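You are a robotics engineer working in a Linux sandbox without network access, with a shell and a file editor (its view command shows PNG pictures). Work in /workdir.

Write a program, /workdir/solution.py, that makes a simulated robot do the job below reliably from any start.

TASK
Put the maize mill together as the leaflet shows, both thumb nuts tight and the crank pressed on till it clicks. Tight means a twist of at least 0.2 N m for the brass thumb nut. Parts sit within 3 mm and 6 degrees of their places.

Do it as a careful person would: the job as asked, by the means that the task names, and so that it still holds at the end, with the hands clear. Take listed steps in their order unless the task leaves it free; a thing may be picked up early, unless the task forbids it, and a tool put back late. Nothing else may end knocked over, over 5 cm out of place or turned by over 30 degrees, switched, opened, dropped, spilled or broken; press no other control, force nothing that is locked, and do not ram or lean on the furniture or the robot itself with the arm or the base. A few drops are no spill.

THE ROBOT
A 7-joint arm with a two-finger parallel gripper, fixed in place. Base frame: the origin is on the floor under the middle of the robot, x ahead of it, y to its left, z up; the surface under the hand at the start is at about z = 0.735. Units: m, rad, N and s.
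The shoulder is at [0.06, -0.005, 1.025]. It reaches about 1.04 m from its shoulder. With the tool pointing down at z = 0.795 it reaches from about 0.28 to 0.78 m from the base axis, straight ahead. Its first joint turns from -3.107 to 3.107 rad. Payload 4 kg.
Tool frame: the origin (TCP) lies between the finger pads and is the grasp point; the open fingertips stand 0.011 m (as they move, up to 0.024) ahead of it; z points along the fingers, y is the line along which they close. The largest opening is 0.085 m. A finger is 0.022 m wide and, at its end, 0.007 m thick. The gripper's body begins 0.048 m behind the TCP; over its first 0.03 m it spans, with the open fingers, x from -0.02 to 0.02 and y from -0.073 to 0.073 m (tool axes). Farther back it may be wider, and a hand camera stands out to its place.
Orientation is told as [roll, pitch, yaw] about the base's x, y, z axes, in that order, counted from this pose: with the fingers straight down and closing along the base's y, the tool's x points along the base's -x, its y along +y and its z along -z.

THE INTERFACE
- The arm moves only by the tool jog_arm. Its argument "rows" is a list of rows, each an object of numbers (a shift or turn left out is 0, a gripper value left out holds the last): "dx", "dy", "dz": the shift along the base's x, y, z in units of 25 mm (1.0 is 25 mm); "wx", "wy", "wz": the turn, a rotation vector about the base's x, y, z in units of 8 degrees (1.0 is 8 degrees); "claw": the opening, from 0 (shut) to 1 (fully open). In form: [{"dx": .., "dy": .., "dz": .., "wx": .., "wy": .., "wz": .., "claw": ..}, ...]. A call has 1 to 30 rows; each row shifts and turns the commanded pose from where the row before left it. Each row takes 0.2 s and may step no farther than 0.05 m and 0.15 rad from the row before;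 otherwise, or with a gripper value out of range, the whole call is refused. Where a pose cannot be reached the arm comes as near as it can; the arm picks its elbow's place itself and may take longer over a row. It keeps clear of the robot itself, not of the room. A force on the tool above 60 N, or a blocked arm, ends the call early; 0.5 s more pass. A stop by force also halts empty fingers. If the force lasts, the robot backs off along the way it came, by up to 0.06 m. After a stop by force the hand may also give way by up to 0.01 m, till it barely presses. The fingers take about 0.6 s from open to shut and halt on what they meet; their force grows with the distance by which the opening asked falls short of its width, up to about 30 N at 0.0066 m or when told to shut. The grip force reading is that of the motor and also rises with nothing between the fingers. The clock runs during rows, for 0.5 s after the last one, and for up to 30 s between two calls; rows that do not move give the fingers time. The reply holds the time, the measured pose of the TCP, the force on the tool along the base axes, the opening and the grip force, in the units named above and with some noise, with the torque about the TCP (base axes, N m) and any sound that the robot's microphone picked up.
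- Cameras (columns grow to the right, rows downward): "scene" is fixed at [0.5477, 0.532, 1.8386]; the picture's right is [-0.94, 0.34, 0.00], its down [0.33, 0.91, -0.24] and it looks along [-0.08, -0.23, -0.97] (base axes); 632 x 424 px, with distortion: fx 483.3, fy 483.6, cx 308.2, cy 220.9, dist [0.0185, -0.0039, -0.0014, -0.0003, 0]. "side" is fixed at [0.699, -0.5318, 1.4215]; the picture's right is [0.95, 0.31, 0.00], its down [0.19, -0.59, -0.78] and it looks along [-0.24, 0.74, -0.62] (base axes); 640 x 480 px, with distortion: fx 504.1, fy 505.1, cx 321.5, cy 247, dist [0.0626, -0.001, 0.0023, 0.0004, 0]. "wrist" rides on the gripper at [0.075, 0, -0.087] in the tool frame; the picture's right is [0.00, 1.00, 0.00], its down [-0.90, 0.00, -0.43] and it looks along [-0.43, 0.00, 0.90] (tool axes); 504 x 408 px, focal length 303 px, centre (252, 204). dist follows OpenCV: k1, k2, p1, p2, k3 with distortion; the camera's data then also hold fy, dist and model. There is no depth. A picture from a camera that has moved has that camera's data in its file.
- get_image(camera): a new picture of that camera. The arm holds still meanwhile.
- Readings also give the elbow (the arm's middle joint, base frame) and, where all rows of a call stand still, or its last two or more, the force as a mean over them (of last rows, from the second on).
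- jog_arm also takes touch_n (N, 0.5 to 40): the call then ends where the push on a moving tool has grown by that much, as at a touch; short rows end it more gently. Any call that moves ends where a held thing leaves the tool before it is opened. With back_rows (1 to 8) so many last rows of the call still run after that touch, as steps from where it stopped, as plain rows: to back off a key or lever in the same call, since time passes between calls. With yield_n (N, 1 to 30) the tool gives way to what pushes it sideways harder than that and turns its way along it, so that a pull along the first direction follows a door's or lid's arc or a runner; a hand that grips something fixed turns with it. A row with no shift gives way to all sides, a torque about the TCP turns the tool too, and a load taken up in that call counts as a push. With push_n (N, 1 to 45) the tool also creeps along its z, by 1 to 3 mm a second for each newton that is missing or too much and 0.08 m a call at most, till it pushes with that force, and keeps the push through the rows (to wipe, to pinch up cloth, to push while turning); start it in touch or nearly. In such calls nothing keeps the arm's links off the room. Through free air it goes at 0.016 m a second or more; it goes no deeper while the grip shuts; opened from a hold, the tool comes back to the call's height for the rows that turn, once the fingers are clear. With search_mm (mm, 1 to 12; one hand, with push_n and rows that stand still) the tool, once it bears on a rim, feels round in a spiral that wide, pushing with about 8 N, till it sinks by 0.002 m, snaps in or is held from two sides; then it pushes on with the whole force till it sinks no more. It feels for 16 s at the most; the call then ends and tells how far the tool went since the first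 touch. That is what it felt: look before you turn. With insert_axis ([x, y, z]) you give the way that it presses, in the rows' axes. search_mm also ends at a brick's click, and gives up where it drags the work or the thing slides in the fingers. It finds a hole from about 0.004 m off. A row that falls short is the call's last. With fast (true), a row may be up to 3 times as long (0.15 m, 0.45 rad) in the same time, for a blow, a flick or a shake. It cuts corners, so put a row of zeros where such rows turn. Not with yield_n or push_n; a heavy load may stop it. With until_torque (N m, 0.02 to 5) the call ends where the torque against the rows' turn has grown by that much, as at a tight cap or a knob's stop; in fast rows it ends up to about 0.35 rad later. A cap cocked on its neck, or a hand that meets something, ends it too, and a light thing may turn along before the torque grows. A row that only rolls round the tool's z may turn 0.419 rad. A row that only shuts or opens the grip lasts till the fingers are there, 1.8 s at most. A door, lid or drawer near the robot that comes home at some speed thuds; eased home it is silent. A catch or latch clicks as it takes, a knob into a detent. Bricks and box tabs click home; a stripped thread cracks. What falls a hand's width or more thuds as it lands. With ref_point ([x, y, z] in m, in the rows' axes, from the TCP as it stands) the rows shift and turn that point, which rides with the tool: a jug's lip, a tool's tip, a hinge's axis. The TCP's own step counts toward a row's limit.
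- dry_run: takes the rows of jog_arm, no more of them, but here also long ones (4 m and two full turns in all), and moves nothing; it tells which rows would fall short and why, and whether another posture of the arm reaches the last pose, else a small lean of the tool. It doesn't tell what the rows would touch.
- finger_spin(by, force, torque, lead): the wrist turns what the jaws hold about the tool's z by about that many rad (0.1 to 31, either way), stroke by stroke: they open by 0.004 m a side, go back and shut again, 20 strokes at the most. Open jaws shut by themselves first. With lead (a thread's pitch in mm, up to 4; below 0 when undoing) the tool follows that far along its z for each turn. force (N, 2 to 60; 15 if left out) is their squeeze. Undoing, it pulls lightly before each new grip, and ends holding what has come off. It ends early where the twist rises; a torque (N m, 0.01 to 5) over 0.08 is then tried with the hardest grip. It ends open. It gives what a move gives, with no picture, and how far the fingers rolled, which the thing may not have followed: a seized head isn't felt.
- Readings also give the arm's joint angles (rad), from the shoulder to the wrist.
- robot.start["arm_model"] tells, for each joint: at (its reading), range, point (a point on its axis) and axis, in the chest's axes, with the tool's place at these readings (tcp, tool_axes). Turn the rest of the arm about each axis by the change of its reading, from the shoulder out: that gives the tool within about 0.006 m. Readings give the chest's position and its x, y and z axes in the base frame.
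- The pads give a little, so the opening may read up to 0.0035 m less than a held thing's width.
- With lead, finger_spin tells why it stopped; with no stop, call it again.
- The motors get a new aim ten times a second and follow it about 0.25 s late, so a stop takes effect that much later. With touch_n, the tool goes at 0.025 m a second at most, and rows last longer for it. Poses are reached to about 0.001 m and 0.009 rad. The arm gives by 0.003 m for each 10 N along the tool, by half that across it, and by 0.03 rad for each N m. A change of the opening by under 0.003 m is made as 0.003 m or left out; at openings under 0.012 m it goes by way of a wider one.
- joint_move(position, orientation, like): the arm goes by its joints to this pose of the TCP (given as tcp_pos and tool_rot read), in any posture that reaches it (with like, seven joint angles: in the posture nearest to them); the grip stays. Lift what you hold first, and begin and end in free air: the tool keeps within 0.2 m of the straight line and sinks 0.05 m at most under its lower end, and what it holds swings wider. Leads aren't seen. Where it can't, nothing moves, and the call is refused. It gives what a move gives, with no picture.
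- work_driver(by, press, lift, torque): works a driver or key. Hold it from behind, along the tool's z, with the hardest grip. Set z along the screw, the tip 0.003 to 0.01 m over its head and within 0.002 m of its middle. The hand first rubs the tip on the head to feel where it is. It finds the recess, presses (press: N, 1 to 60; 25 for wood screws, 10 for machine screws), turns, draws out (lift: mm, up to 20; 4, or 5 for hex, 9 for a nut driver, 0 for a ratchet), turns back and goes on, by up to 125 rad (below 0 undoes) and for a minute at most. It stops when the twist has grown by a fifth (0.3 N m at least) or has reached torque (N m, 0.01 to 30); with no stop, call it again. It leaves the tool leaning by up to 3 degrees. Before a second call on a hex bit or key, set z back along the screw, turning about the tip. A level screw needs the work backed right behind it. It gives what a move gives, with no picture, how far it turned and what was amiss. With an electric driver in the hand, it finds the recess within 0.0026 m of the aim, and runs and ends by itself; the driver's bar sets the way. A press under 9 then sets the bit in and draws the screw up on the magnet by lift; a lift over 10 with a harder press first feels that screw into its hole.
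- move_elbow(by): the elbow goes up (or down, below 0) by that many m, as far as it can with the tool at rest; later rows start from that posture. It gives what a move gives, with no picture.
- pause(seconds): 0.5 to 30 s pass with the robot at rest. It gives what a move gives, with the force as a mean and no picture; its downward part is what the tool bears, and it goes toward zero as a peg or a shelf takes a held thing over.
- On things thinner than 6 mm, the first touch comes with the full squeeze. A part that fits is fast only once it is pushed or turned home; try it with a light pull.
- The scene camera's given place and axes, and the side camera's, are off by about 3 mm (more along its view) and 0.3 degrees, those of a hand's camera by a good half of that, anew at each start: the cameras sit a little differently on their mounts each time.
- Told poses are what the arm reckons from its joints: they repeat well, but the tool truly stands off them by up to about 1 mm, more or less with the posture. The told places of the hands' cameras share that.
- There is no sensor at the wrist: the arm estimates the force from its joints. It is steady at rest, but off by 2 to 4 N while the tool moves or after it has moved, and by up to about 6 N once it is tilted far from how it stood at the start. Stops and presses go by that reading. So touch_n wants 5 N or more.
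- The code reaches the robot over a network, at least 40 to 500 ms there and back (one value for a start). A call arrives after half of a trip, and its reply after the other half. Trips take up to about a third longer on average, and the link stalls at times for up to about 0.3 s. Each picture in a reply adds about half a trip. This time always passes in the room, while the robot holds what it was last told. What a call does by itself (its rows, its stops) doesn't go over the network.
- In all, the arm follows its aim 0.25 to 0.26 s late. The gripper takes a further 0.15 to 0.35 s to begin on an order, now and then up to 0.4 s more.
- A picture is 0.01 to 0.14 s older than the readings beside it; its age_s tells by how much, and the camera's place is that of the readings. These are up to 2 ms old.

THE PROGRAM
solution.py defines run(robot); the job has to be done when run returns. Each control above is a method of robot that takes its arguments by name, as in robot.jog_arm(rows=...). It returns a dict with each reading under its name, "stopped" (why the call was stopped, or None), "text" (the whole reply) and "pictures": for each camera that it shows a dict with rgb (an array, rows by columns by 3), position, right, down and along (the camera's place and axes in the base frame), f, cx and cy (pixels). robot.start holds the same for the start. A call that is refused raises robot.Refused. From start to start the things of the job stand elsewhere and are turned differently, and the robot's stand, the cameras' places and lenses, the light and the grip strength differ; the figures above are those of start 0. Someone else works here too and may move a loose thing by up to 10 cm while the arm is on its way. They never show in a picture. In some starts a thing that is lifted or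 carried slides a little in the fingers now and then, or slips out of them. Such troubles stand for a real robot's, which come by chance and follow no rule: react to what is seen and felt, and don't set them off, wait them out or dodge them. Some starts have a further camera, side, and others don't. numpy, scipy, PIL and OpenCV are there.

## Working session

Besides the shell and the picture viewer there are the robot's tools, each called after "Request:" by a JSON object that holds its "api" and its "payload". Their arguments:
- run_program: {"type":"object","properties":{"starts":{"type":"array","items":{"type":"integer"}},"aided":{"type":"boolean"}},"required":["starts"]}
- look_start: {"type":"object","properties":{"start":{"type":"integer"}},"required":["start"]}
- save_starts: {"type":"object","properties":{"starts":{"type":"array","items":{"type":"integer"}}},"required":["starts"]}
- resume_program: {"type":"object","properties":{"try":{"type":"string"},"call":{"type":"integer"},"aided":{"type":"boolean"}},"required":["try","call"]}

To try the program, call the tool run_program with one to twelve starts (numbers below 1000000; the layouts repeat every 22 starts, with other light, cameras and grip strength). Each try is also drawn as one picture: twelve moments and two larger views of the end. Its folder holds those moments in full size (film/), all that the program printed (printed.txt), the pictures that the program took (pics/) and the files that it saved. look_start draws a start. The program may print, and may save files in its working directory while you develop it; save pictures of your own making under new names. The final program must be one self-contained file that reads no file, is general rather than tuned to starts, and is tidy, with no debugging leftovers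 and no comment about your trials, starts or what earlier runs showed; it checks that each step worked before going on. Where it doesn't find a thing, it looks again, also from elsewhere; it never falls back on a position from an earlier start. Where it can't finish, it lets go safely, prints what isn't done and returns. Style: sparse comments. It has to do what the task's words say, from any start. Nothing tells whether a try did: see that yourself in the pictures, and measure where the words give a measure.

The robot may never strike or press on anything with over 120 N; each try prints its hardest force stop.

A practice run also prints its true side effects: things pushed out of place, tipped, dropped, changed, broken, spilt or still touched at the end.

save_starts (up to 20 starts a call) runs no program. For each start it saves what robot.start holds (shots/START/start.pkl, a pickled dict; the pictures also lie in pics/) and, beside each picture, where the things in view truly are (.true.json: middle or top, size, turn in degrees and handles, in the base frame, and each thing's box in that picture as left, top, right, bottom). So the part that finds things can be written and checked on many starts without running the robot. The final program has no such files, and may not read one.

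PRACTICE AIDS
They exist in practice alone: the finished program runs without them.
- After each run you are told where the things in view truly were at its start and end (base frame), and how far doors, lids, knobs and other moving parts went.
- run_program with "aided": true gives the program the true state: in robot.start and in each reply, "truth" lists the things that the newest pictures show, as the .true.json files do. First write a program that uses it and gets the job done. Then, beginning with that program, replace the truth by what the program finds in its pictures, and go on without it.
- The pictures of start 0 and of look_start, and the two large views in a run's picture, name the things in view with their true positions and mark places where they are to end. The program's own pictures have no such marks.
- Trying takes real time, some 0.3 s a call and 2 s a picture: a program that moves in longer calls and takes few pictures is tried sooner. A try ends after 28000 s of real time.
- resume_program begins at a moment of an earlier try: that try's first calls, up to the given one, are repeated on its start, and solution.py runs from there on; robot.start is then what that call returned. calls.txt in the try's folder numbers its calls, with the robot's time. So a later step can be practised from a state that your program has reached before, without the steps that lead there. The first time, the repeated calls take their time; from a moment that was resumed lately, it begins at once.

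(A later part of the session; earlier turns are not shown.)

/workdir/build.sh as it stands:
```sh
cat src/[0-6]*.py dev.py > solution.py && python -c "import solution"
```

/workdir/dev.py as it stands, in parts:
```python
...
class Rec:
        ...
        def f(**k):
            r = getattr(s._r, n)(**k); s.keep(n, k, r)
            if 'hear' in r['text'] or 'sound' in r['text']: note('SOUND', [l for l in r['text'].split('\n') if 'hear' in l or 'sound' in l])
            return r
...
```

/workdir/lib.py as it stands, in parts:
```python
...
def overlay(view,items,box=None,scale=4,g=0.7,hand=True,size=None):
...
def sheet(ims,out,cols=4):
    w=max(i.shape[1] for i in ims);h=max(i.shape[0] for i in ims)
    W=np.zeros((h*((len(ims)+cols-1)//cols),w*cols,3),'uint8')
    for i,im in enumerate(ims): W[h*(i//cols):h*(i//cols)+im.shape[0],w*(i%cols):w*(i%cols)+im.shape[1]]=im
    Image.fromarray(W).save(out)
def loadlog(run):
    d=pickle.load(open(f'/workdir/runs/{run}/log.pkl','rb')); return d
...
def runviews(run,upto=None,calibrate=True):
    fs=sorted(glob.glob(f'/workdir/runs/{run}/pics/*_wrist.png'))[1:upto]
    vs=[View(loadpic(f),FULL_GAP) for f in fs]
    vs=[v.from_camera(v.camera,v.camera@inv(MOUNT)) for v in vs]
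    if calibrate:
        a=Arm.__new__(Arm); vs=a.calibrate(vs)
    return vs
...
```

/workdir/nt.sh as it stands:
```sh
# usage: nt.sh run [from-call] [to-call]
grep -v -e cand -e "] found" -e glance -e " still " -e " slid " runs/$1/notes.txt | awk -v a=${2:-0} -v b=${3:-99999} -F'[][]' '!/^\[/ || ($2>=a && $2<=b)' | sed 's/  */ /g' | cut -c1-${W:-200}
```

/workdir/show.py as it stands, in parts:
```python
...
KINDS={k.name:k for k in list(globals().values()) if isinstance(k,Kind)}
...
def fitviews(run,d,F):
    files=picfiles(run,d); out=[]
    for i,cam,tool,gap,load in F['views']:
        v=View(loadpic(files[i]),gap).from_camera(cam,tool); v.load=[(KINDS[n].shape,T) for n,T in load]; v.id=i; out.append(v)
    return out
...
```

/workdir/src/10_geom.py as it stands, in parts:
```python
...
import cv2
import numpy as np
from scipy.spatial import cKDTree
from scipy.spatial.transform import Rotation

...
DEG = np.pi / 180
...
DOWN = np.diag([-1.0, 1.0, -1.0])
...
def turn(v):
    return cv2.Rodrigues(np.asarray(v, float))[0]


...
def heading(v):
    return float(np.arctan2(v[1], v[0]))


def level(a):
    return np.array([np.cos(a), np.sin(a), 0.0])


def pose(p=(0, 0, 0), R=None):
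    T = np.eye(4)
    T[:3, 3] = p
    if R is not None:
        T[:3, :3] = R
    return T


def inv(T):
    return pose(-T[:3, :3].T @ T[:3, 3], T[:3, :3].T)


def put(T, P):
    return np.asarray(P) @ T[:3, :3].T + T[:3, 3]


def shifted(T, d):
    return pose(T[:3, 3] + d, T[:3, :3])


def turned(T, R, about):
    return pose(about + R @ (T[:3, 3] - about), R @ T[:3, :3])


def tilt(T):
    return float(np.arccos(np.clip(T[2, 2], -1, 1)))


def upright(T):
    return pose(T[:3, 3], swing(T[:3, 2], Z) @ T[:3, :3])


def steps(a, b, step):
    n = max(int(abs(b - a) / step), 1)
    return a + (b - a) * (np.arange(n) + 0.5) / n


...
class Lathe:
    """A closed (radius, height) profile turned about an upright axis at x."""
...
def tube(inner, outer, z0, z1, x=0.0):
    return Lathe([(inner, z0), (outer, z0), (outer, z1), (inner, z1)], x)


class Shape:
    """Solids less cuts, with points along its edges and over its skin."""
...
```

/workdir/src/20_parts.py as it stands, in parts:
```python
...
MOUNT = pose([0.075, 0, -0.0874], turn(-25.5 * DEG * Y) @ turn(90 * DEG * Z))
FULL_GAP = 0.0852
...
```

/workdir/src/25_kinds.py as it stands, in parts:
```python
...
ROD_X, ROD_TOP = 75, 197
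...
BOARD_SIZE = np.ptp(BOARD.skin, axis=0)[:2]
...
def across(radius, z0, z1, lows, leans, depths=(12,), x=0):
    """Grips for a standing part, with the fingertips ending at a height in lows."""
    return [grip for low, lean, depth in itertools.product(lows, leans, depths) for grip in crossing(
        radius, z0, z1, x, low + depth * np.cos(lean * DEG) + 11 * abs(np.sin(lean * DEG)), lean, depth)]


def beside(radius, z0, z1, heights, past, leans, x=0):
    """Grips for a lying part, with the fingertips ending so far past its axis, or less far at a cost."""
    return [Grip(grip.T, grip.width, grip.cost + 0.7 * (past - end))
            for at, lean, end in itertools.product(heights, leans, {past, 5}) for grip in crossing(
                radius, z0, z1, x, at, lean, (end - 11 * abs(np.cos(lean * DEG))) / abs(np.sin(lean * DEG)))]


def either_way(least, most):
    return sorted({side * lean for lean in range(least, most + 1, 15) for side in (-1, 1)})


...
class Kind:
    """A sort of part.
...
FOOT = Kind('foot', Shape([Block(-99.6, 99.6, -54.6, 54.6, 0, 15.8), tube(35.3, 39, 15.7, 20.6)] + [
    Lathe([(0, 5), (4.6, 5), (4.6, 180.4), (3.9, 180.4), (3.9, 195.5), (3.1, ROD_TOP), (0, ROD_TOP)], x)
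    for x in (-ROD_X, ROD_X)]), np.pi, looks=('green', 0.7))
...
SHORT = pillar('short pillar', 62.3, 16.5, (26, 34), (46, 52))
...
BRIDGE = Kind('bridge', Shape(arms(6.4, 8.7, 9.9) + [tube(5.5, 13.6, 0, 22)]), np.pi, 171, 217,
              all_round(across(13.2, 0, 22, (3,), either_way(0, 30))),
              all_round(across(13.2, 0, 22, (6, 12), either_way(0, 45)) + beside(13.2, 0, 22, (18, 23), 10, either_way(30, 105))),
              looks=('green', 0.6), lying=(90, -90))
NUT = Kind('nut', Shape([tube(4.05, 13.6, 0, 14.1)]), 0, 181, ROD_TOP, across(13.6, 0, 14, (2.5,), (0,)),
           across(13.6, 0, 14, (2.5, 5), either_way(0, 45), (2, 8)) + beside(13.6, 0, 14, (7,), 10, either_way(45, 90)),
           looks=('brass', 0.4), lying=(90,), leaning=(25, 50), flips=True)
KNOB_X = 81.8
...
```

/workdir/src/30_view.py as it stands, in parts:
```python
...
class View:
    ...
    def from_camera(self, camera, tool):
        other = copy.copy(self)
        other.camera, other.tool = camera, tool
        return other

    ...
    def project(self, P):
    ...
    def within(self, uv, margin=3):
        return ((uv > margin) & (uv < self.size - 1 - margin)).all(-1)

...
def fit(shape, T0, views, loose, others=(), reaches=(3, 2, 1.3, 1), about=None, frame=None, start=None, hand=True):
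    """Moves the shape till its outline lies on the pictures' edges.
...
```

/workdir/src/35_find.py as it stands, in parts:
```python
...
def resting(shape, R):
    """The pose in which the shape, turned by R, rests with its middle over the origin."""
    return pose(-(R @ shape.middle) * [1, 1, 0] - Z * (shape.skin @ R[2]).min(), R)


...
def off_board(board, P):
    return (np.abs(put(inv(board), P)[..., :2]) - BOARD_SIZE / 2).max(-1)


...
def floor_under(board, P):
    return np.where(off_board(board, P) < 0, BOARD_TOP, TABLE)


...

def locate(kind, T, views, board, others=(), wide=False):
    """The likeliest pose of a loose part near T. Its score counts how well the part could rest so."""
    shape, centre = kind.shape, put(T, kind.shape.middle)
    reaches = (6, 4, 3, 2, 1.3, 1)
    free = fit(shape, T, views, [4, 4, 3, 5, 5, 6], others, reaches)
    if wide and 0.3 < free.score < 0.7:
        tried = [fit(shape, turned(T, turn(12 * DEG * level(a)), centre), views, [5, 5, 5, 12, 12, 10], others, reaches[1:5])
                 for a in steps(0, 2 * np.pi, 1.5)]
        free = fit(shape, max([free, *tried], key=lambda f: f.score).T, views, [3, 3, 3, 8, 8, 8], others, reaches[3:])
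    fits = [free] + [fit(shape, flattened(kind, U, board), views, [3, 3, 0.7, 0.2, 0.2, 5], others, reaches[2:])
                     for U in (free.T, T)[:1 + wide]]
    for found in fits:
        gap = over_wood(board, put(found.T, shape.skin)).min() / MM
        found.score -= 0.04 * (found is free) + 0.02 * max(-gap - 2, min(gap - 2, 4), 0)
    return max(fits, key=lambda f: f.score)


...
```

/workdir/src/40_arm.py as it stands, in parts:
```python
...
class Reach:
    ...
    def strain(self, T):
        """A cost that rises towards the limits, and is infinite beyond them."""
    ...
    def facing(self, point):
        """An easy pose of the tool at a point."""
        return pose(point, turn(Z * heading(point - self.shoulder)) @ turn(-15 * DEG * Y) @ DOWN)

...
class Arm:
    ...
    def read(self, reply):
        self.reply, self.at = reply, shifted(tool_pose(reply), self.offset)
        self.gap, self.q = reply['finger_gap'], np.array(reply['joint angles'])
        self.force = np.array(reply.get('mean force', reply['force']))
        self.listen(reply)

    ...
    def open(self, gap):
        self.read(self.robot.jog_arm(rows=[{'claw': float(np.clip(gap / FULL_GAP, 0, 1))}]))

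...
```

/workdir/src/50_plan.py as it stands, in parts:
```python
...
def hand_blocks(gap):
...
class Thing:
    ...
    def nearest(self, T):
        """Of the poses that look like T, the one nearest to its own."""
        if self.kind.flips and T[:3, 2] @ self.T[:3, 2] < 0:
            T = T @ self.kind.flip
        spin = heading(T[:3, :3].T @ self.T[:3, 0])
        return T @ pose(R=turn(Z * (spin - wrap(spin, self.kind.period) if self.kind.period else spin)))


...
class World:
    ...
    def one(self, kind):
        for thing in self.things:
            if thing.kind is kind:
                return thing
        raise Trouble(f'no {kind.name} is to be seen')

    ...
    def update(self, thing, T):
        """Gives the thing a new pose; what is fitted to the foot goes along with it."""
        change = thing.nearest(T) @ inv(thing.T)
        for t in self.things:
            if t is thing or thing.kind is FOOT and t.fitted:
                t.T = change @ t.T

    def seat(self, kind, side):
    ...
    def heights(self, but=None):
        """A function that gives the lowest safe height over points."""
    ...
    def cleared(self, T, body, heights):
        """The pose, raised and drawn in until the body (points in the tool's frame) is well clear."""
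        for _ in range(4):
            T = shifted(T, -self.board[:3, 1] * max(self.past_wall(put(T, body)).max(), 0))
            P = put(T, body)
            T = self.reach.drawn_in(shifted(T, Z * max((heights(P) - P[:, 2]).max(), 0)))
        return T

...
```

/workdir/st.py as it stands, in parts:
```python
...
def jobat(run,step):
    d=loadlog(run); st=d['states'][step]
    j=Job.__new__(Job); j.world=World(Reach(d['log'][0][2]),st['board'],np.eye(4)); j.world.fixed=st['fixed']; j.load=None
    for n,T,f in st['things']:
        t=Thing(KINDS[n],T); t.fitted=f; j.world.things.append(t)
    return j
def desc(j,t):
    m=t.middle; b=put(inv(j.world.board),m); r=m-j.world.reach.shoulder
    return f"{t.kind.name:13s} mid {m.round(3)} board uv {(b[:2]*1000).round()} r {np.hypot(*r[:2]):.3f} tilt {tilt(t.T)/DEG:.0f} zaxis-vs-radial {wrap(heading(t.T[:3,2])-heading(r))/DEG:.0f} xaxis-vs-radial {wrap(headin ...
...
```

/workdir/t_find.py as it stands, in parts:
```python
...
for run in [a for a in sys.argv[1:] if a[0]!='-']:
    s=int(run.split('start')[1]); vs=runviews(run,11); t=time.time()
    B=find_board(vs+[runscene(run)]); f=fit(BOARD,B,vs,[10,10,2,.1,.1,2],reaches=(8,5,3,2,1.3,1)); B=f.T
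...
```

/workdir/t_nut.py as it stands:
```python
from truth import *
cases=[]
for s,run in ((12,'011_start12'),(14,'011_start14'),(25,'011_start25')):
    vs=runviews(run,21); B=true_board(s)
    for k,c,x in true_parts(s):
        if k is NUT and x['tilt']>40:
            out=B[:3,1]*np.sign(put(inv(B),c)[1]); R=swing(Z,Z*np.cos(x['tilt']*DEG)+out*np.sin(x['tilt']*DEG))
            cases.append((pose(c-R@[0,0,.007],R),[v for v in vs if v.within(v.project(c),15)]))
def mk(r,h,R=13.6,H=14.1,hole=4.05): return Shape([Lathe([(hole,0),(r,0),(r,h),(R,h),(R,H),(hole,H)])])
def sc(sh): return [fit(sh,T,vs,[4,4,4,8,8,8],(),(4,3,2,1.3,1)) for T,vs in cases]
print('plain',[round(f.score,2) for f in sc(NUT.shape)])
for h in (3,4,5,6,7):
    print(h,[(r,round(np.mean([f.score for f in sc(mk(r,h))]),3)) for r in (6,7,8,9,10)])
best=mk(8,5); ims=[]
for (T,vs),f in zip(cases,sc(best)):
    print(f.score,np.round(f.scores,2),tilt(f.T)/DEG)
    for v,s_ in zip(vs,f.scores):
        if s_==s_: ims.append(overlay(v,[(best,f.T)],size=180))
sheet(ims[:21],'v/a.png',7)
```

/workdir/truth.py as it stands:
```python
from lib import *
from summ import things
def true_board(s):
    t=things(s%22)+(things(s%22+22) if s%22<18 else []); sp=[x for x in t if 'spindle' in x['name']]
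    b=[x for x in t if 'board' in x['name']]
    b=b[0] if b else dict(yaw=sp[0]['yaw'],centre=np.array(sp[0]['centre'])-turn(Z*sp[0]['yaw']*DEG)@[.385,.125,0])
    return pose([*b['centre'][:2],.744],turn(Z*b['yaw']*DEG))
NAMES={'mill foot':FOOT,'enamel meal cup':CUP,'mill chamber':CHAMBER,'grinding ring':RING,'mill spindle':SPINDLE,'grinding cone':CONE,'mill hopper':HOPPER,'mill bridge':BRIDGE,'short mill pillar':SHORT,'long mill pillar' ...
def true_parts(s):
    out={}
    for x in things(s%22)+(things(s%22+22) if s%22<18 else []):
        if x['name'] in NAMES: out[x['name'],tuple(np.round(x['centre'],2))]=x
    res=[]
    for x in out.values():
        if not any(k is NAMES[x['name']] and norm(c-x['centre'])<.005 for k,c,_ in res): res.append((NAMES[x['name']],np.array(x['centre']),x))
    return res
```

View /workdir/v/a.png

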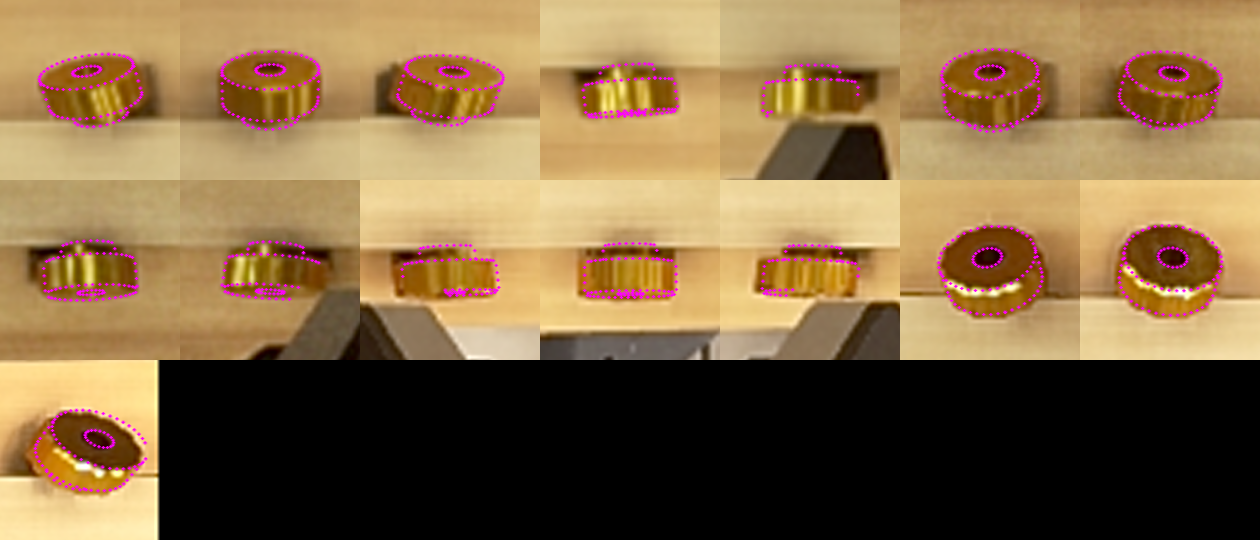

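```bash
cd /workdir && cat >> t_nut.py <<'E'
from show import fitviews,KINDS
more=[]
for run in ('010_start47','010_start49','010_start50','010_start54','010_start44'):
    d=loadlog(run); fs=[F for F in d['fits'] if F['kind']=='nut' and F['label'] in('mill','measure','hold')]
    for F in fs[::3]: more.append((F['T'],fitviews(run,d,F),[(KINDS[k].shape,T) for k,T in F['others'] if k!='nut']))
def total(p):
    sh=mk(*p); a=np.mean([f.score for f in sc(sh)]); b=np.mean([fit(sh,T,vs,[2,2,2,2,2,2],o,(2,1.3,1)).score for T,vs,o in more]); return a+b,a,b
p=[8.5,3.5,13.6,14.1,4.05]; best=total(p); print(len(more),best,np.mean([fit(NUT.shape,T,vs,[2,2,2,2,2,2],o,(2,1.3,1)).score for T,vs,o in more]))
for it in range(2):
    for i,st in enumerate((.7,.5,.2,.4,.2)):
        for sg in (1,-1):
            while True:
                q=list(p); q[i]+=sg*st/(it+1); t=total(q)
                if t[0]>best[0]+.0005: p,best=q,t
                else: break
    print(np.round(p,2),np.round(best,3))
E
python t_nut.py | tail -3
```

```text
25 (np.float64(1.2781909828297604), np.float64(0.6487152366095835), np.float64(0.6294757462201769)) 0.6080730110802591
[ 8.5   2.5  13.6  14.1   4.25] [1.297 0.655 0.642]
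[ 9.2   2.5  13.6  14.1   4.25] [1.302 0.66  0.642]
```

```bash
cd /workdir && python - <<'E'
def sub(f,a,b):
    s=open(f).read(); assert s.count(a)==1,(f,a); open(f,'w').write(s.replace(a,b))
sub('src/25_kinds.py','''NUT = Kind('nut', Shape([tube(4.05, 13.6, 0, 14.1)]), 0, 181, ROD_TOP, across(13.6, 0, 14, (2.5,), (0,)),
           across(13.6, 0, 14, (2.5, 5), either_way(0, 45), (2, 8)) + beside(13.6, 0, 14, (7,), 10, either_way(45, 90)),
           looks=('brass', 0.4), lying=(90,), leaning=(25, 50), flips=True)''',
'''NUT = Kind('nut', Shape([Lathe([(4.2, 0), (9, 0), (9, 2.7), (13.6, 2.7), (13.6, 14.1), (4.2, 14.1)])]), 0, 181, ROD_TOP,
           across(13.6, 2.7, 14, (2.5,), (0,)),
           across(13.6, 2.7, 14, (2.5, 5), either_way(0, 45), (2, 8)) + beside(13.6, 2.7, 14, (8,), 10, either_way(45, 90)),
           looks=('brass', 0.4), lying=(90,), leaning=(25, 50))''')
sub('src/35_find.py','''def locate(kind, T, views, board, others=(), wide=False):''','''def leaning(kind, T, board):
    """Poses near T in which the part leans on the board's edge."""
    middle = put(T, kind.shape.middle)
    at = put(inv(board), middle)[:2]
    i = np.argmax(np.abs(at) - BOARD_SIZE / 2)
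    poses = []
    for angle in kind.leaning if abs(off_board(board, middle)) < kind.shape.radius else ():
        R = turn(np.cross(Z, board[:3, i]) * np.sign(at[i]) * abs(angle) * DEG) @ upright(T)[:3, :3]
        U = shifted(resting(kind.shape, R), middle * [1, 1, 0])
        skin = put(U, kind.shape.skin)
        poses.append(shifted(U, Z * (floor_under(board, skin) - skin[:, 2]).max()))
    return poses


def locate(kind, T, views, board, others=(), wide=False):''')
sub('src/35_find.py','''    if wide and 0.3 < free.score < 0.7:
        tried = [fit(shape, turned(T, turn(12 * DEG * level(a)), centre), views, [5, 5, 5, 12, 12, 10], others, reaches[1:5])
                 for a in steps(0, 2 * np.pi, 1.5)]
''','''    if wide and free.score < 0.7:
        tipped = [turned(T, turn(12 * DEG * level(a)), centre) for a in steps(0, 2 * np.pi, 1.5) if free.score > 0.3]
        tried = [fit(shape, U, views, [5, 5, 5, 12, 12, 10], others, reaches[1:5]) for U in tipped + leaning(kind, T, board)]
''')
sub('t_find.py',"vs=runviews(run,11)","vs=runviews(run,11)")
E
(python t_find.py 011_start{12,14,25,21,24,13} > o1.txt 2>&1 &  python t_find.py 010_start{47,50,54,46,48,55} > o2.txt 2>&1; wait); cat o1.txt o2.txt
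```

```text
== 011_start12 15 missing [] leaflet [0.23 0.24] -1 37s nut m0.69 d1 t23/19;
== 011_start14 15 missing [] leaflet [0.18 0.26] -10 37s nut m0.65 d3 t51/49;
== 011_start25 15 missing [] leaflet [0.15 0.26] -5 37s nut m0.69 d4 t54/50; spindle in its holder m0.50 d3 t0/0;
== 011_start21 15 missing [] leaflet [0.15 0.23] -4 40s spindle in its holder m0.57 d1 t0/0;
== 011_start24 14 missing ['short pillar'] leaflet [0.16 0.26] 8 35s crank m0.69 d1 t97/99; short pillar m0.50 d12 t100/90;
== 011_start13 15 missing [] leaflet [0.21 0.2 ] -3 27s
== 010_start47 15 missing [] leaflet [0.15 0.26] -5 36s nut m0.68 d3 t54/50; spindle in its holder m0.57 d2 t0/0;
== 010_start50 15 missing [] leaflet [0.21 0.22] 0 37s nut m0.75 d2 t26/21;
== 010_start54 15 missing [] leaflet [0.2  0.24] -6 37s nut m0.69 d2 t24/19;
== 010_start46 14 missing ['short pillar'] leaflet [0.15 0.25] 8 34s crank m0.64 d1 t97/99; short pillar m0.50 d4 t90/90;
== 010_start48 15 missing [] leaflet [0.2  0.23] -8 32s
== 010_start55 15 missing [] leaflet [0.17 0.23] 7 28s
```

```bash
cd /workdir && python - <<'E'
from truth import *
s=24; run='011_start24'; vs=runviews(run,21); B=true_board(s); ims=[]
for k,c,x in true_parts(s):
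    if k is SHORT:
        R=turn(Z*(x['yaw']+90)*DEG)@turn(Y*np.pi/2); T=pose(c-R@SHORT.shape.middle+Z*.0009,R)
        use=[v for v in vs if v.within(v.project(c),-10)]
        f=fit(SHORT.shape,T,use,[1,1,1,1,1,1],(),(2,1.3,1)); g=locate(SHORT,T,use,B,(),True)
        print(c,f.score,np.round(f.scores,2),g.score,put(g.T,SHORT.shape.middle),tilt(g.T)/DEG)
        ims+=[overlay(v,[(SHORT.shape,f.T)],size=210) for v,q in zip(use,f.scores) if q==q]
sheet(ims[:12],'v/a.png',6)
E
```

```text
[0.078 0.84  0.745] 0.5860500164857757 [0.77 0.68 0.56 0.5  0.44] 0.580037170726834 [0.0783 0.8387 0.7465] 89.97816053578867
[-0.034  0.723  0.745] 0.5688255493010607 [0.53 0.61 0.56 0.56 0.67 0.61 0.51] 0.56070500532263 [-0.0328  0.7216  0.749 ] 90.6340890401622
```

View /workdir/v/a.png

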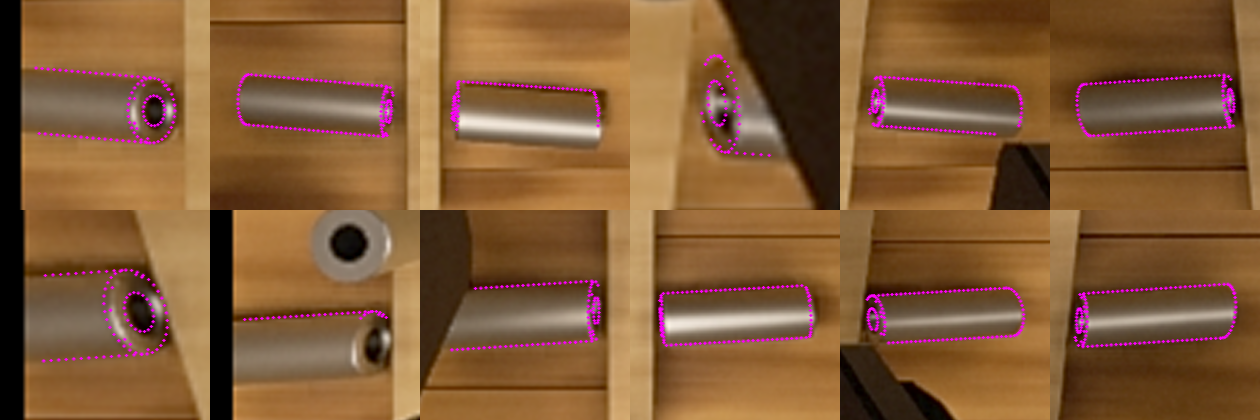

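```bash
cd /workdir && sh build.sh && python -m pyflakes solution.py 2>/dev/null | head; rm -rf src_bak2; cp -r src src_bak2; cat > q.sh <<'E'
for r in "$@"; do echo "== $r $(grep -c PLAN runs/$r/notes.txt) plans; $(grep -E '\] cpu' runs/$r/notes.txt)"; grep -E 'TROUBLE|GIVEN|SOUND|searched|Traceback|Error' runs/$r/notes.txt | cut -c1-${W:-120}; done
E
```

```text
(no output)
```

Request:
{"api": "run_program", "payload": {"starts": [56,68]}}

```text
start 56: the program ran to its end; ended at 1253 s after 720 calls; force stops 0; side effects: none; picture: runs/012_start56/film.png
truly, at the start (base frame, m): mill foot middle [0.337, -0.308, 0.843], turned 150.0 degrees; enamel meal cup middle [0.423, -0.126, 0.769], turned -135.0 degrees; mill chamber middle [0.729, -0.205, 0.758], turned 147.0 degrees; grinding ring middle [0.482, -0.024, 0.759], turned -129.0 degrees; mill spindle middle [0.175, -0.692, 0.813], turned -135.0 degrees; grinding cone middle [0.543, 0.054, 0.769], turned 60.0 degrees; mill hopper middle [0.305, -0.578, 0.772], turned -45.0 degrees; mill bridge middle [0.158, -0.525, 0.755], turned -138.0 degrees; short mill pillar middle [0.507, -0.419, 0.775], turned 178.0 degrees; long mill pillar middle [0.543, -0.154, 0.785], turned -135.0 degrees; short mill pillar middle [0.342, -0.163, 0.775], turned -124.0 degrees; long mill pillar middle [0.635, -0.062, 0.785], turned -135.0 degrees; mill crank middle [0.015, -0.559, 0.756], turned -93.0 degrees; brass thumb nut middle [0.313, -0.12, 0.744], turned -103.0 degrees; brass thumb nut middle [0.465, -0.475, 0.748], turned 140.0 degrees; mill parts board middle [0.359, -0.331, 0.745], turned -135.0 degrees
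truly, at the end (base frame, m): mill foot middle [0.337, -0.308, 0.843], turned 150.0 degrees; enamel meal cup middle [0.337, -0.308, 0.786], turned 154.0 degrees; mill chamber middle [0.338, -0.308, 0.837], turned 149.0 degrees; grinding ring middle [0.338, -0.309, 0.848], turned 150.0 degrees; mill spindle middle [0.339, -0.307, 0.892], turned -60.0 degrees; grinding cone middle [0.339, -0.308, 0.862], turned -134.0 degrees; mill hopper middle [0.338, -0.308, 0.879], turned -15.0 degrees; mill bridge middle [0.158, -0.525, 0.755], turned -138.0 degrees; short mill pillar middle [0.402, -0.345, 0.792], turned 162.0 degrees; long mill pillar middle [0.402, -0.345, 0.874], turned -151.0 degrees; short mill pillar middle [0.272, -0.27, 0.792], turned 41.0 degrees; long mill pillar middle [0.272, -0.269, 0.874], turned -166.0 degrees; mill crank middle [0.014, -0.559, 0.756], turned -94.0 degrees; brass thumb nut middle [0.313, -0.12, 0.744], turned -103.0 degrees; brass thumb nut middle [0.465, -0.475, 0.748], turned 137.0 degrees; meter cupboard door middle [0.841, -0.347, 1.18], turned to 0.0 degrees (shut 0.0, open 105.0)
truly, parts that move: meter cupboard door turns from 0 (shut) to 105 (open) degrees: 0 at the start, 0 to 0 on the way, 0 at the end
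Stopped: no long pillar is to be seen
Not fitted: long pillar, bridge, nut, nut, crank

start 68: the program ran to its end; ended at 1290 s after 740 calls; force stops 0; side effects: none; picture: runs/012_start68/film.png
truly, at the start (base frame, m): mill foot middle [0.322, 0.409, 0.843], turned -57.0 degrees; enamel meal cup middle [0.102, 0.441, 0.769], turned -81.0 degrees; mill chamber middle [0.269, 0.753, 0.757], turned 63.0 degrees; grinding ring middle [0.024, 0.535, 0.759], turned 45.0 degrees; mill spindle middle [0.692, 0.246, 0.813], turned -45.0 degrees; grinding cone middle [0.006, 0.605, 0.769], turned 122.0 degrees; mill hopper middle [0.462, 0.262, 0.772], turned 45.0 degrees; mill bridge middle [0.57, 0.174, 0.755], turned -164.0 degrees; short mill pillar middle [0.078, 0.84, 0.745], turned -140.0 degrees; long mill pillar middle [0.154, 0.614, 0.785], turned -45.0 degrees; short mill pillar middle [-0.034, 0.723, 0.745], turned -131.0 degrees; long mill pillar middle [0.062, 0.706, 0.785], turned -45.0 degrees; mill crank middle [0.27, 0.24, 0.753], turned -57.0 degrees; brass thumb nut middle [0.592, 0.061, 0.742], turned 44.0 degrees; brass thumb nut middle [0.639, 0.327, 0.751], turned 149.0 degrees; mill parts board middle [0.331, 0.43, 0.745], turned -45.0 degrees
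truly, at the end (base frame, m): mill foot middle [0.322, 0.409, 0.843], turned -57.0 degrees; enamel meal cup middle [0.322, 0.409, 0.786], turned -108.0 degrees; mill chamber middle [0.322, 0.409, 0.837], turned -57.0 degrees; grinding ring middle [0.322, 0.41, 0.848], turned -57.0 degrees; mill spindle middle [0.322, 0.41, 0.892], turned 33.0 degrees; grinding cone middle [0.322, 0.41, 0.862], turned 140.0 degrees; mill hopper middle [0.323, 0.41, 0.879], turned 121.0 degrees; mill bridge middle [0.57, 0.174, 0.755], turned -164.0 degrees; short mill pillar middle [0.282, 0.472, 0.792], turned -127.0 degrees; long mill pillar middle [0.363, 0.345, 0.874], turned -12.0 degrees; short mill pillar middle [0.363, 0.346, 0.792], turned 123.0 degrees; long mill pillar middle [0.281, 0.472, 0.874], turned -12.0 degrees; mill crank middle [0.27, 0.24, 0.753], turned -57.0 degrees; brass thumb nut middle [0.592, 0.061, 0.742], turned 44.0 degrees; brass thumb nut middle [0.639, 0.327, 0.751], turned 149.0 degrees; meter cupboard door middle [0.347, 0.912, 1.18], turned to 0.0 degrees (shut 0.0, open 105.0)
truly, parts that move: meter cupboard door turns from 0 (shut) to 105 (open) degrees: 0 at the start, 0 to 0 on the way, 0 at the end
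Stopped: the bridge is not where it was
Not fitted: bridge, nut, nut, crank
```

```bash
cd /workdir; sh q.sh 012_start56 012_start68; W=150 sh nt.sh 012_start56 | grep -B3 -A14 'SEATED long' | tail -30 | head -22; W=150 sh nt.sh 012_start68 | grep -A7 'PLAN bridge' | head -12
```

```text
== 012_start56 11 plans; [720] cpu 192.28
[230] TROUBLE the ring is not where it was
[476]   searched 116.70
[489] TROUBLE the long pillar does not sit at its place
[534] TROUBLE no long pillar is to be seen
[580] TROUBLE no long pillar is to be seen
[626] TROUBLE no long pillar is to be seen
[672] TROUBLE no long pillar is to be seen
[718] TROUBLE no long pillar is to be seen
[718] GIVEN UP no long pillar is to be seen
== 012_start68 17 plans; [740] cpu 283.50
[439] TROUBLE the hopper slipped out of the fingers
[521] TROUBLE the long pillar slipped out of the fingers
[628] TROUBLE the bridge is not where it was
[650] TROUBLE the bridge is not where it was
[672] TROUBLE the bridge is not where it was
[694] TROUBLE the bridge is not where it was
[716] TROUBLE the bridge is not where it was
[738] TROUBLE the bridge is not where it was
[738] GIVEN UP the bridge is not where it was
[454] settled 0 [-0.36 0.46 0.79] [ 1.92 0.86 -0.28]
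[455] #166 measure long pillar 0.71 [0.79 0.68 0.71] 471 moved [-0.05 -0.04 0.06 -0.02 0.02 -0.03]
[457] settled 1 [-0.43 -0.18 0.07] [0.26 0.97 2. ]
[458] gripped long pillar 21.70 21.80 29.70 [-0.5 0.73 0.25]
[460] #169 hold long pillar 0.64 [0.69] 122 moved [ 0.06 0.26 0.11 -0.14 -0.02 -0. ]
[465] #170 mill foot 0.61 [0.63 0.6 ] 798 moved [-0.22 0.1 -0.11 -0.01 0.04 0.06]
[467] #173 hold long pillar 0.61 [0.63 0.66 0.59] 366 moved [ 0.21 0.06 -0.07 -0.13 0.04 -0. ]
[469] #176 hold long pillar 0.60 [0.6 0.64] 244 moved [ 0.12 0.12 -0.1 -0.08 0.01 -0. ]
[469] #177 mill foot 0.60 [0.61 0.61 0.61 0.6 ] 1783 moved [-0.1 -0.07 0.04 -0.06 0.05 0.85]
[473] settled 3 [0.95 0.13 0.21] [ 6.3 2.53 -2.45]
[474] halted stopped in row 7: the force on the tool changed by [-0.8 -0.1 0.5] [-1.04 0.47 -0.39 1.36 0.18 1.34 0.13] [ 0.97 -0.77 18.84]
--
[478] sink 81.00 False 88.89 [0. 0.4 0.5] [ 0.01 -0.01 0.15] 21.70
[489] #181 mill foot 0.46 [0.37 0.5 0.52] 1576 moved [ 0.1 -0.09 -0.03 -0.19 0.15 2.1 ]
[489] #182 seat long pillar 0.20 [0.21 0.15 0.24] 424 moved [ 1.15 1.24 -0.36 1.84 -0.9 -0.56]
[489] SEATED long pillar 0.20 [-0.15 -1.64 -0.34] [-2.01 -0.04 -0.51]
[489] TROUBLE the long pillar does not sit at its place
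[511] #183 stock bridge 0.82 [ nan nan 0.87 0.84 0.79 0.81 0.82 0.85 nan nan] 1695 moved [ 0.11 -0.04 -0.28 -0.62 -0.62 -0.04]
[511] #184 stock foot 0.34 [ nan 0.34 0.33 0.39 0.04 nan 0.36 0.3 0.28 0.59] 2356 moved [-1.18 1.37 0.26 0.68 -0.25 1.72]
[511] #185 stock crank 0.69 [ nan nan nan 0.72 0.69 0.68 nan nan nan nan] 892 moved [-0.06 -0.4 -0.21 1.04 1.76 -1.13]
[511] #186 stock nut 0.79 [0.76 0.83 0.86 nan nan nan nan nan nan nan] 281 moved [ 0.14 -0.32 0.44 0.37 -0.05 0.14]
[511] #187 stock nut 0.66 [ nan nan nan nan nan nan 0.65 0.74 0.65 nan] 305 moved [ 0.35 -0.15 0.01 -0.56 -0.51 0.09]
```

```bash
cd /workdir && grep -E 'mill foot|stock foot|found foot|STEP' runs/012_start56/notes.txt | sed 's/  */ /g' | cut -c1-130 | awk 'NR>16' | head -24; python - <<'E'
from lib import *
d=loadlog('012_start56')
print([(i,round(heading(F['T0'][:,0])/DEG,1),round(heading(F['T'][:,0])/DEG,1)) for i,F in enumerate(d['fits']) if F['kind']=='foot'])
E
grep -E '^\[62[0-8]\]' runs/012_start68/notes.txt | grep -v glance | sed 's/  */ /g' | cut -c1-170; grep -E '^\[2(2[0-9]|30)\]' runs/012_start56/notes.txt | sed 's/  */ /g' | cut -c1-170
```

```text
[202] #71 mill foot 0.75 [0.68 0.77 0.84 0.85] 1104 moved [ 0.01 0.07 -0.09 0.01 -0.01 0.02]
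[220] #72 mill foot 0.73 [0.73 0.74 0.75] 1331 moved [ 0.02 0. -0.65 -0.02 -0.01 0.16]
[221] STEP 4 clock 363.10 cpu 64.27
[253] #79 stock foot 0.76 [ nan 0.8 0.77 0.72 0.63 nan 0.76 0.8 0.77 0.6 ] 2876 moved [-0.19 -0.58 1.71 -0.15 -0.09 0.07]
[271] #91 mill foot 0.70 [0.76 0.67] 819 moved [-0.31 -0.29 -0.15 -0.01 0. 0.04]
[275] #98 mill foot 0.67 [0.74 0.66 0.67 0.64] 1606 moved [ 0.05 -0.09 0.23 -0.07 0.04 -0.09]
[289] #100 mill foot 0.66 [0.58 0.79 0.64] 1427 moved [-0.01 -0.07 -0.09 0.04 -0.05 0.06]
[290] STEP 5 clock 452.70 cpu 74.32
[309] #107 mill foot 0.79 [0.78 0.85] 805 moved [ 0.21 0.29 0.28 0.06 0.02 -0.15]
[313] #114 mill foot 0.82 [0.79 0.85 0.85 0.85] 1307 moved [-0.09 0.04 0.18 0.01 -0.02 0.06]
[330] #116 mill foot 0.77 [0.85 0.76 0.75] 1382 moved [ 0.14 -0.03 -0.12 -0.01 -0. 0.01]
[331] STEP 6 clock 501.50 cpu 77.44
[351] #123 mill foot 0.71 [0.7 0.73] 704 moved [-0.46 -0.69 0.19 -0.06 0.07 0.19]
[355] #130 mill foot 0.71 [0.71 0.73 0.73 0.69] 1409 moved [-0.18 -0.13 0.19 -0.04 0.03 -0.03]
[369] #132 mill foot 0.62 [0.6 0.62 0.66] 1091 moved [ 0.13 0.35 0.03 0.09 -0.07 0.1 ]
[370] STEP 7 clock 559.80 cpu 80.62
[388] #139 mill foot 0.66 [0.67 0.66] 1325 moved [ 0.6 0.35 0.14 0.03 -0.02 -0.08]
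[392] #146 mill foot 0.66 [0.62 0.71 0.66 0.66] 2616 moved [ 0.26 0.55 -0.35 0.05 -0.02 0.08]
[407] #148 mill foot 0.60 [0.63 0.56 0.64] 2163 moved [ 0.16 0.51 -0.11 -0.01 0.03 -0.11]
[408] STEP 8 clock 609.20 cpu 83.68
[426] #155 mill foot 0.76 [0.79 0.77] 434 moved [-0.75 -1.04 0.06 -0.08 0. -0.06]
[430] #162 mill foot 0.77 [0.8 0.78 0.79 0.73] 692 moved [ 0.08 0.02 0.08 -0.01 -0. 0.07]
[445] #163 mill foot 0.52 [0.45 0.53 0.56] 637 moved [-0.05 0.11 0.12 -0. 0.01 0.1 ]
[446] STEP 9 clock 667.50 cpu 91.11
[(6, -30.5, -30.5), (19, -30.5, -30.5), (26, -30.5, -30.6), (27, -30.6, -30.4), (34, -30.4, -30.4), (41, -30.4, -30.5), (42, -30.5, -30.4), (49, -30.4, -30.4), (56, -30.4, -30.4), (57, -30.4, -30.5), (64, -30.5, -30.7), (71, -30.7, -30.7), (72, -30.7, -30.5), (79, -30.5, -30.4), (91, -30.5, -30.5), (98, -30.5, -30.5), (100, -30.5, -30.5), (107, -30.5, -30.6), (114, -30.6, -30.6), (116, -30.6, -30.6), (123, -30.6, -30.4), (130, -30.4, -30.4), (132, -30.4, -30.3), (139, -30.3, -30.4), (146, -30.4, -30.3), (148, -30.3, -30.4), (155, -30.4, -30.5), (162, -30.5, -30.4), (163, -30.5, -30.4), (170, -30.7, -30.6), (177, -31.3, -30.5), (181, -32.7, -30.6), (184, -37.3, -35.6), (189, -37.3, -35.6), (194, -37.3, -36.1), (199, -37.3, -35.6), (204, -37.3, -35.9), (209, -37.3, -35.5), (214, -37.3, -36.3), (219, -37.3, -36.0), (224, -37.3, -35.7), (229, -37.3, -36.0)]
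[627] #225 mill foot 0.57 [0.53 0.63 0.55] 1095 moved [ 0.44 -0.91 -0.39 -0.18 0.04 0.14]
[627] #226 seat long pillar 0.58 [0.54 0.65 0.64] 186 moved [ 0.16 -1.94 -1.76 0.33 -0.6 -0.07]
[627] SEATED long pillar 0.58 [ 1.75 -1. -1.79] [ 0.67 -0.05 -0.08]
[628] STEP 10 clock 978.50 cpu 118.56
[628] #227 measure bridge 0.00 [] 0 moved [-0.01 0. 0.22 0.01 0.06 -0. ]
[628] TROUBLE the bridge is not where it was
[220] #72 mill foot 0.73 [0.73 0.74 0.75] 1331 moved [ 0.02 0. -0.65 -0.02 -0.01 0.16]
[220] #73 seat chamber 0.64 [0.63 0.66 0.64] 1778 moved [ 0.59 -0.27 0.27 -0.18 0.19 -0.11]
[220] SEATED chamber 0.64 [0.65 0.06 0.27] [-0.25 0.07 -0.11]
[221] STEP 4 clock 363.10 cpu 64.27
[221] PLAN ring 0 True 6.24 lean 0.08 from [ 0.48 -0.02 0.76] 0.08 to [ 0.34 -0.31 0.83] 0.00
[226] #74 measure ring 0.69 [0.7 0.7] 481 moved [-0.33 0.05 -0.35 -0.04 -0.11 0.11]
[229] settled 0 [ 0.27 0.14 -0.15] [ 0.47 -1.25 -2.97]
[230] #75 measure ring 0.48 [0.7 0.7 0.05] 718 moved [ 0. -0. -0.01 -0. 0. 0.22]
[230] TROUBLE the ring is not where it was
```

```bash
cd /workdir && python - <<'E'
def sub(f,a,b):
    s=open(f).read(); assert s.count(a)==1,(f,a); open(f,'w').write(s.replace(a,b))
sub('src/50_plan.py','''        change = thing.nearest(T) @ inv(thing.T)
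        for t in self.things:
            if t is thing or thing.kind is FOOT and t.fitted:
                t.T = change @ t.T
''','''        was, thing.T = thing.T, thing.nearest(T)
        for t in self.things:
            if thing.kind is FOOT and t.fitted:
                t.T = thing.T @ inv(was) @ t.T
''')
sub('src/10_geom.py','''def inv(T):
    return pose(-T[:3, :3].T @ T[:3, 3], T[:3, :3].T)


''','')
sub('src/10_geom.py','import numpy as np\n','import numpy as np\nfrom numpy.linalg import inv\n')
E
python - <<'E'
from st import *
j=jobat('012_start68',10); w=j.world
print([(t.kind.name,round(np.linalg.det(t.T[:3,:3]),3)) for t in w.things])
d=loadlog('012_start68'); print([l for l in open('runs/012_start68/notes.txt') if 'PLAN bridge' in l][:1])
j=jobat('012_start68',3); w=j.world; t=w.one(BRIDGE); print(desc(j,t))
t0=time.time()
for i in range(10000): inv(t.T)
print(time.time()-t0)
E
W=150 sh nt.sh 012_start68 | grep -E 'PLAN|SEATED|gripped|SLID|TROUBLE' | head -36 | cut -c1-125; grep -E '^\[(46[0-9]|5[0-9][0-9])\] found' runs/012_start68/notes.txt
```

```text
[('bridge', np.float64(1.0)), ('nut', np.float64(1.0)), ('foot', np.float64(1.173)), ('holder', np.float64(1.0)), ('crank', np.float64(1.0)), ('nut', np.float64(1.0)), ('cup', np.float64(1.173)), ('short pillar', np.float64(1.173)), ('short pillar', np.float64(1.173)), ('chamber', np.float64(1.173)), ('ring', np.float64(1.173)), ('spindle', np.float64(1.173)), ('cone', np.float64(1.173)), ('hopper', np.float64(1.173)), ('long pillar', np.float64(1.173)), ('long pillar', np.float64(1.173))]
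[]
bridge        mid [0.569 0.176 0.755] board uv [349. -12.] r 0.536 tilt 0 zaxis-vs-radial 152 xaxis-vs-radial -3
0.03235030174255371
[47] PLAN cup 0 True 2.96 lean 10.74 from [0.1 0.44 0.77] 0.25 to [0.32 0.41 0.76] 0.00
[60] gripped cup 5.50 5.00 34.70 [-1.86 -0.9 -0.59]
[86] SEATED cup 0.73 [-0.37 -0.75 0.66] [-0.5 -0.25 0. ]
[87] PLAN short pillar -1 False 7.88 lean 45.04 from [0.08 0.84 0.75] 89.99 to [0.17 0.41 0.74] 0.00
[92] PLAN short pillar -1 False 7.56 lean 45.09 from [0.08 0.84 0.75] 90.05 to [0.17 0.41 0.74] 0.00
[97] PLAN short pillar -1 False 9.71 lean 30.06 from [-0.03 0.72 0.75] 89.96 to [0.17 0.41 0.74] 0.00
[112] gripped short pillar 20.30 21.80 36.00 [-0.78 0.22 -1.04]
[114] SLID short pillar 1 20.30
[123] PLAN short pillar -1 True 5.99 lean 46.00 from [0.17 0.41 0.78] 0.00 to [0.36 0.35 0.76] 0.00
[140] gripped short pillar 21.70 21.80 36.50 [ 0.13 -1.46 -1.26]
[167] SEATED short pillar 0.69 [-0.06 -0.29 0.58] [ 0.13 -0.54 0. ]
[168] PLAN short pillar 1 False 10.21 lean 32.30 from [0.08 0.84 0.74] 92.24 to [0.17 0.41 0.74] 0.00
[182] gripped short pillar 20.30 21.80 36.10 [-0.33 0.24 0.19]
[193] PLAN short pillar 1 True 6.03 lean 46.00 from [0.17 0.41 0.78] 0.00 to [0.28 0.47 0.76] 0.00
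[205] gripped short pillar 21.70 21.80 35.90 [ 1.11 -1. -0.08]
[234] SEATED short pillar 0.73 [0.31 0.67 0.01] [-0.02 0.02 0. ]
[235] PLAN chamber 0 False 5.55 lean 24.72 from [0.27 0.75 0.76] 5.31 to [0.49 0.4 0.74] 0.00
[246] gripped chamber 60.00 60.00 36.00 [ 0.17 -0.37 -0.02]
[257] PLAN chamber 0 True 4.79 lean 0.00 from [0.49 0.4 0.76] 0.00 to [0.32 0.41 0.82] 0.00
[270] gripped chamber 60.00 60.00 35.60 [-0.28 -0.55 1.16]
[299] SEATED chamber 0.72 [-0.62 0.23 0.61] [-0.06 -0.06 0.03]
[300] PLAN ring 0 True 6.17 lean 0.06 from [0.02 0.54 0.76] 0.06 to [0.32 0.41 0.83] 0.00
[313] gripped ring 48.10 47.00 35.30 [-0.42 0.15 0.2 ]
[337] SEATED ring 0.67 [-0.07 0.84 0.42] [ 0.35 -1.39 -0.75]
[338] PLAN spindle 0 True 4.71 lean 14.88 from [0.69 0.25 0.81] 0.12 to [0.32 0.41 0.82] 0.00
[350] gripped spindle 9.70 10.00 36.10 [0.71 0.57 0.16]
[359] SLID spindle 3 9.70
[376] SEATED spindle 0.69 [-0.83 -0.01 -0.27] [-0.04 -0.17 -0. ]
[377] PLAN cone 0 True 6.51 lean 34.97 from [0.01 0.6 0.77] 0.03 to [0.32 0.41 0.84] 0.00
[393] gripped cone 22.80 21.00 35.50 [ 0.67 -1.21 0.47]
[421] SEATED cone 0.69 [-1.12 -0.53 0.33] [-0.36 -0.62 0. ]
[422] PLAN hopper 0 True 3.54 lean 32.32 from [0.46 0.26 0.77] 0.12 to [0.32 0.41 0.85] 0.00
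[436] gripped hopper 6.10 5.00 34.60 [-0.58 -0.83 -0.16]
[439] TROUBLE the hopper slipped out of the fingers
[464] PLAN hopper 0 True 3.54 lean 32.36 from [0.46 0.26 0.77] 0.17 to [0.32 0.41 0.85] 0.00
[477] gripped hopper 6.10 5.00 34.50 [-0.43 -1.16 -0.83]
[464] found hopper 0.78 [0.46 0.26 0.77] 0.17
[546] found long pillar 0.83 [0.18 0.56 0.79] 0.09
```

```bash
cd /workdir && python - <<'E'
def sub(f,a,b):
    s=open(f).read(); assert s.count(a)==1,(f,a); open(f,'w').write(s.replace(a,b))
sub('src/40_arm.py',"turn(Z * heading(point - self.shoulder)) @ turn(-15 * DEG * Y) @ DOWN)","turn(Z * heading(point - self.shoulder)) @ turn(-25 * DEG * Y) @ turn(np.pi * Z) @ DOWN)")
E
python - <<'E'
from st import *
j=jobat('012_start68',3); w=j.world; lens=runviews('012_start68',3,False)[0]
body=np.vstack([b.skin(.015) for b in hand_blocks(FULL_GAP)]); H=w.heights()
for r in (.28,.35,.5,.7,.85,.92):
    p=np.array([.06,0,.75])+r*level(1.6); out=[]
    for y in (-.045,.045):
        s=w.cleared(w.reach.facing(p)@pose([0,y,-.1]),body,H); l=lens.from_camera(s@MOUNT,s); out.append((round(w.reach.strain(s),1),l.project(p).round()))
    print(r,out)
E
sh build.sh; python -c "import solution"
```

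```text
0.28 [(np.float64(3.1), array([382., 339.])), (np.float64(3.1), array([121., 339.]))]
0.35 [(np.float64(3.0), array([336., 250.])), (np.float64(3.0), array([167., 250.]))]
0.5 [(np.float64(1.1), array([319., 184.])), (np.float64(1.1), array([184., 184.]))]
0.7 [(np.float64(0.2), array([319., 184.])), (np.float64(0.2), array([184., 184.]))]
0.85 [(np.float64(0.4), array([319., 184.])), (np.float64(0.4), array([184., 184.]))]
0.92 [(np.float64(1.9), array([316., 136.])), (np.float64(1.9), array([187., 136.]))]
```

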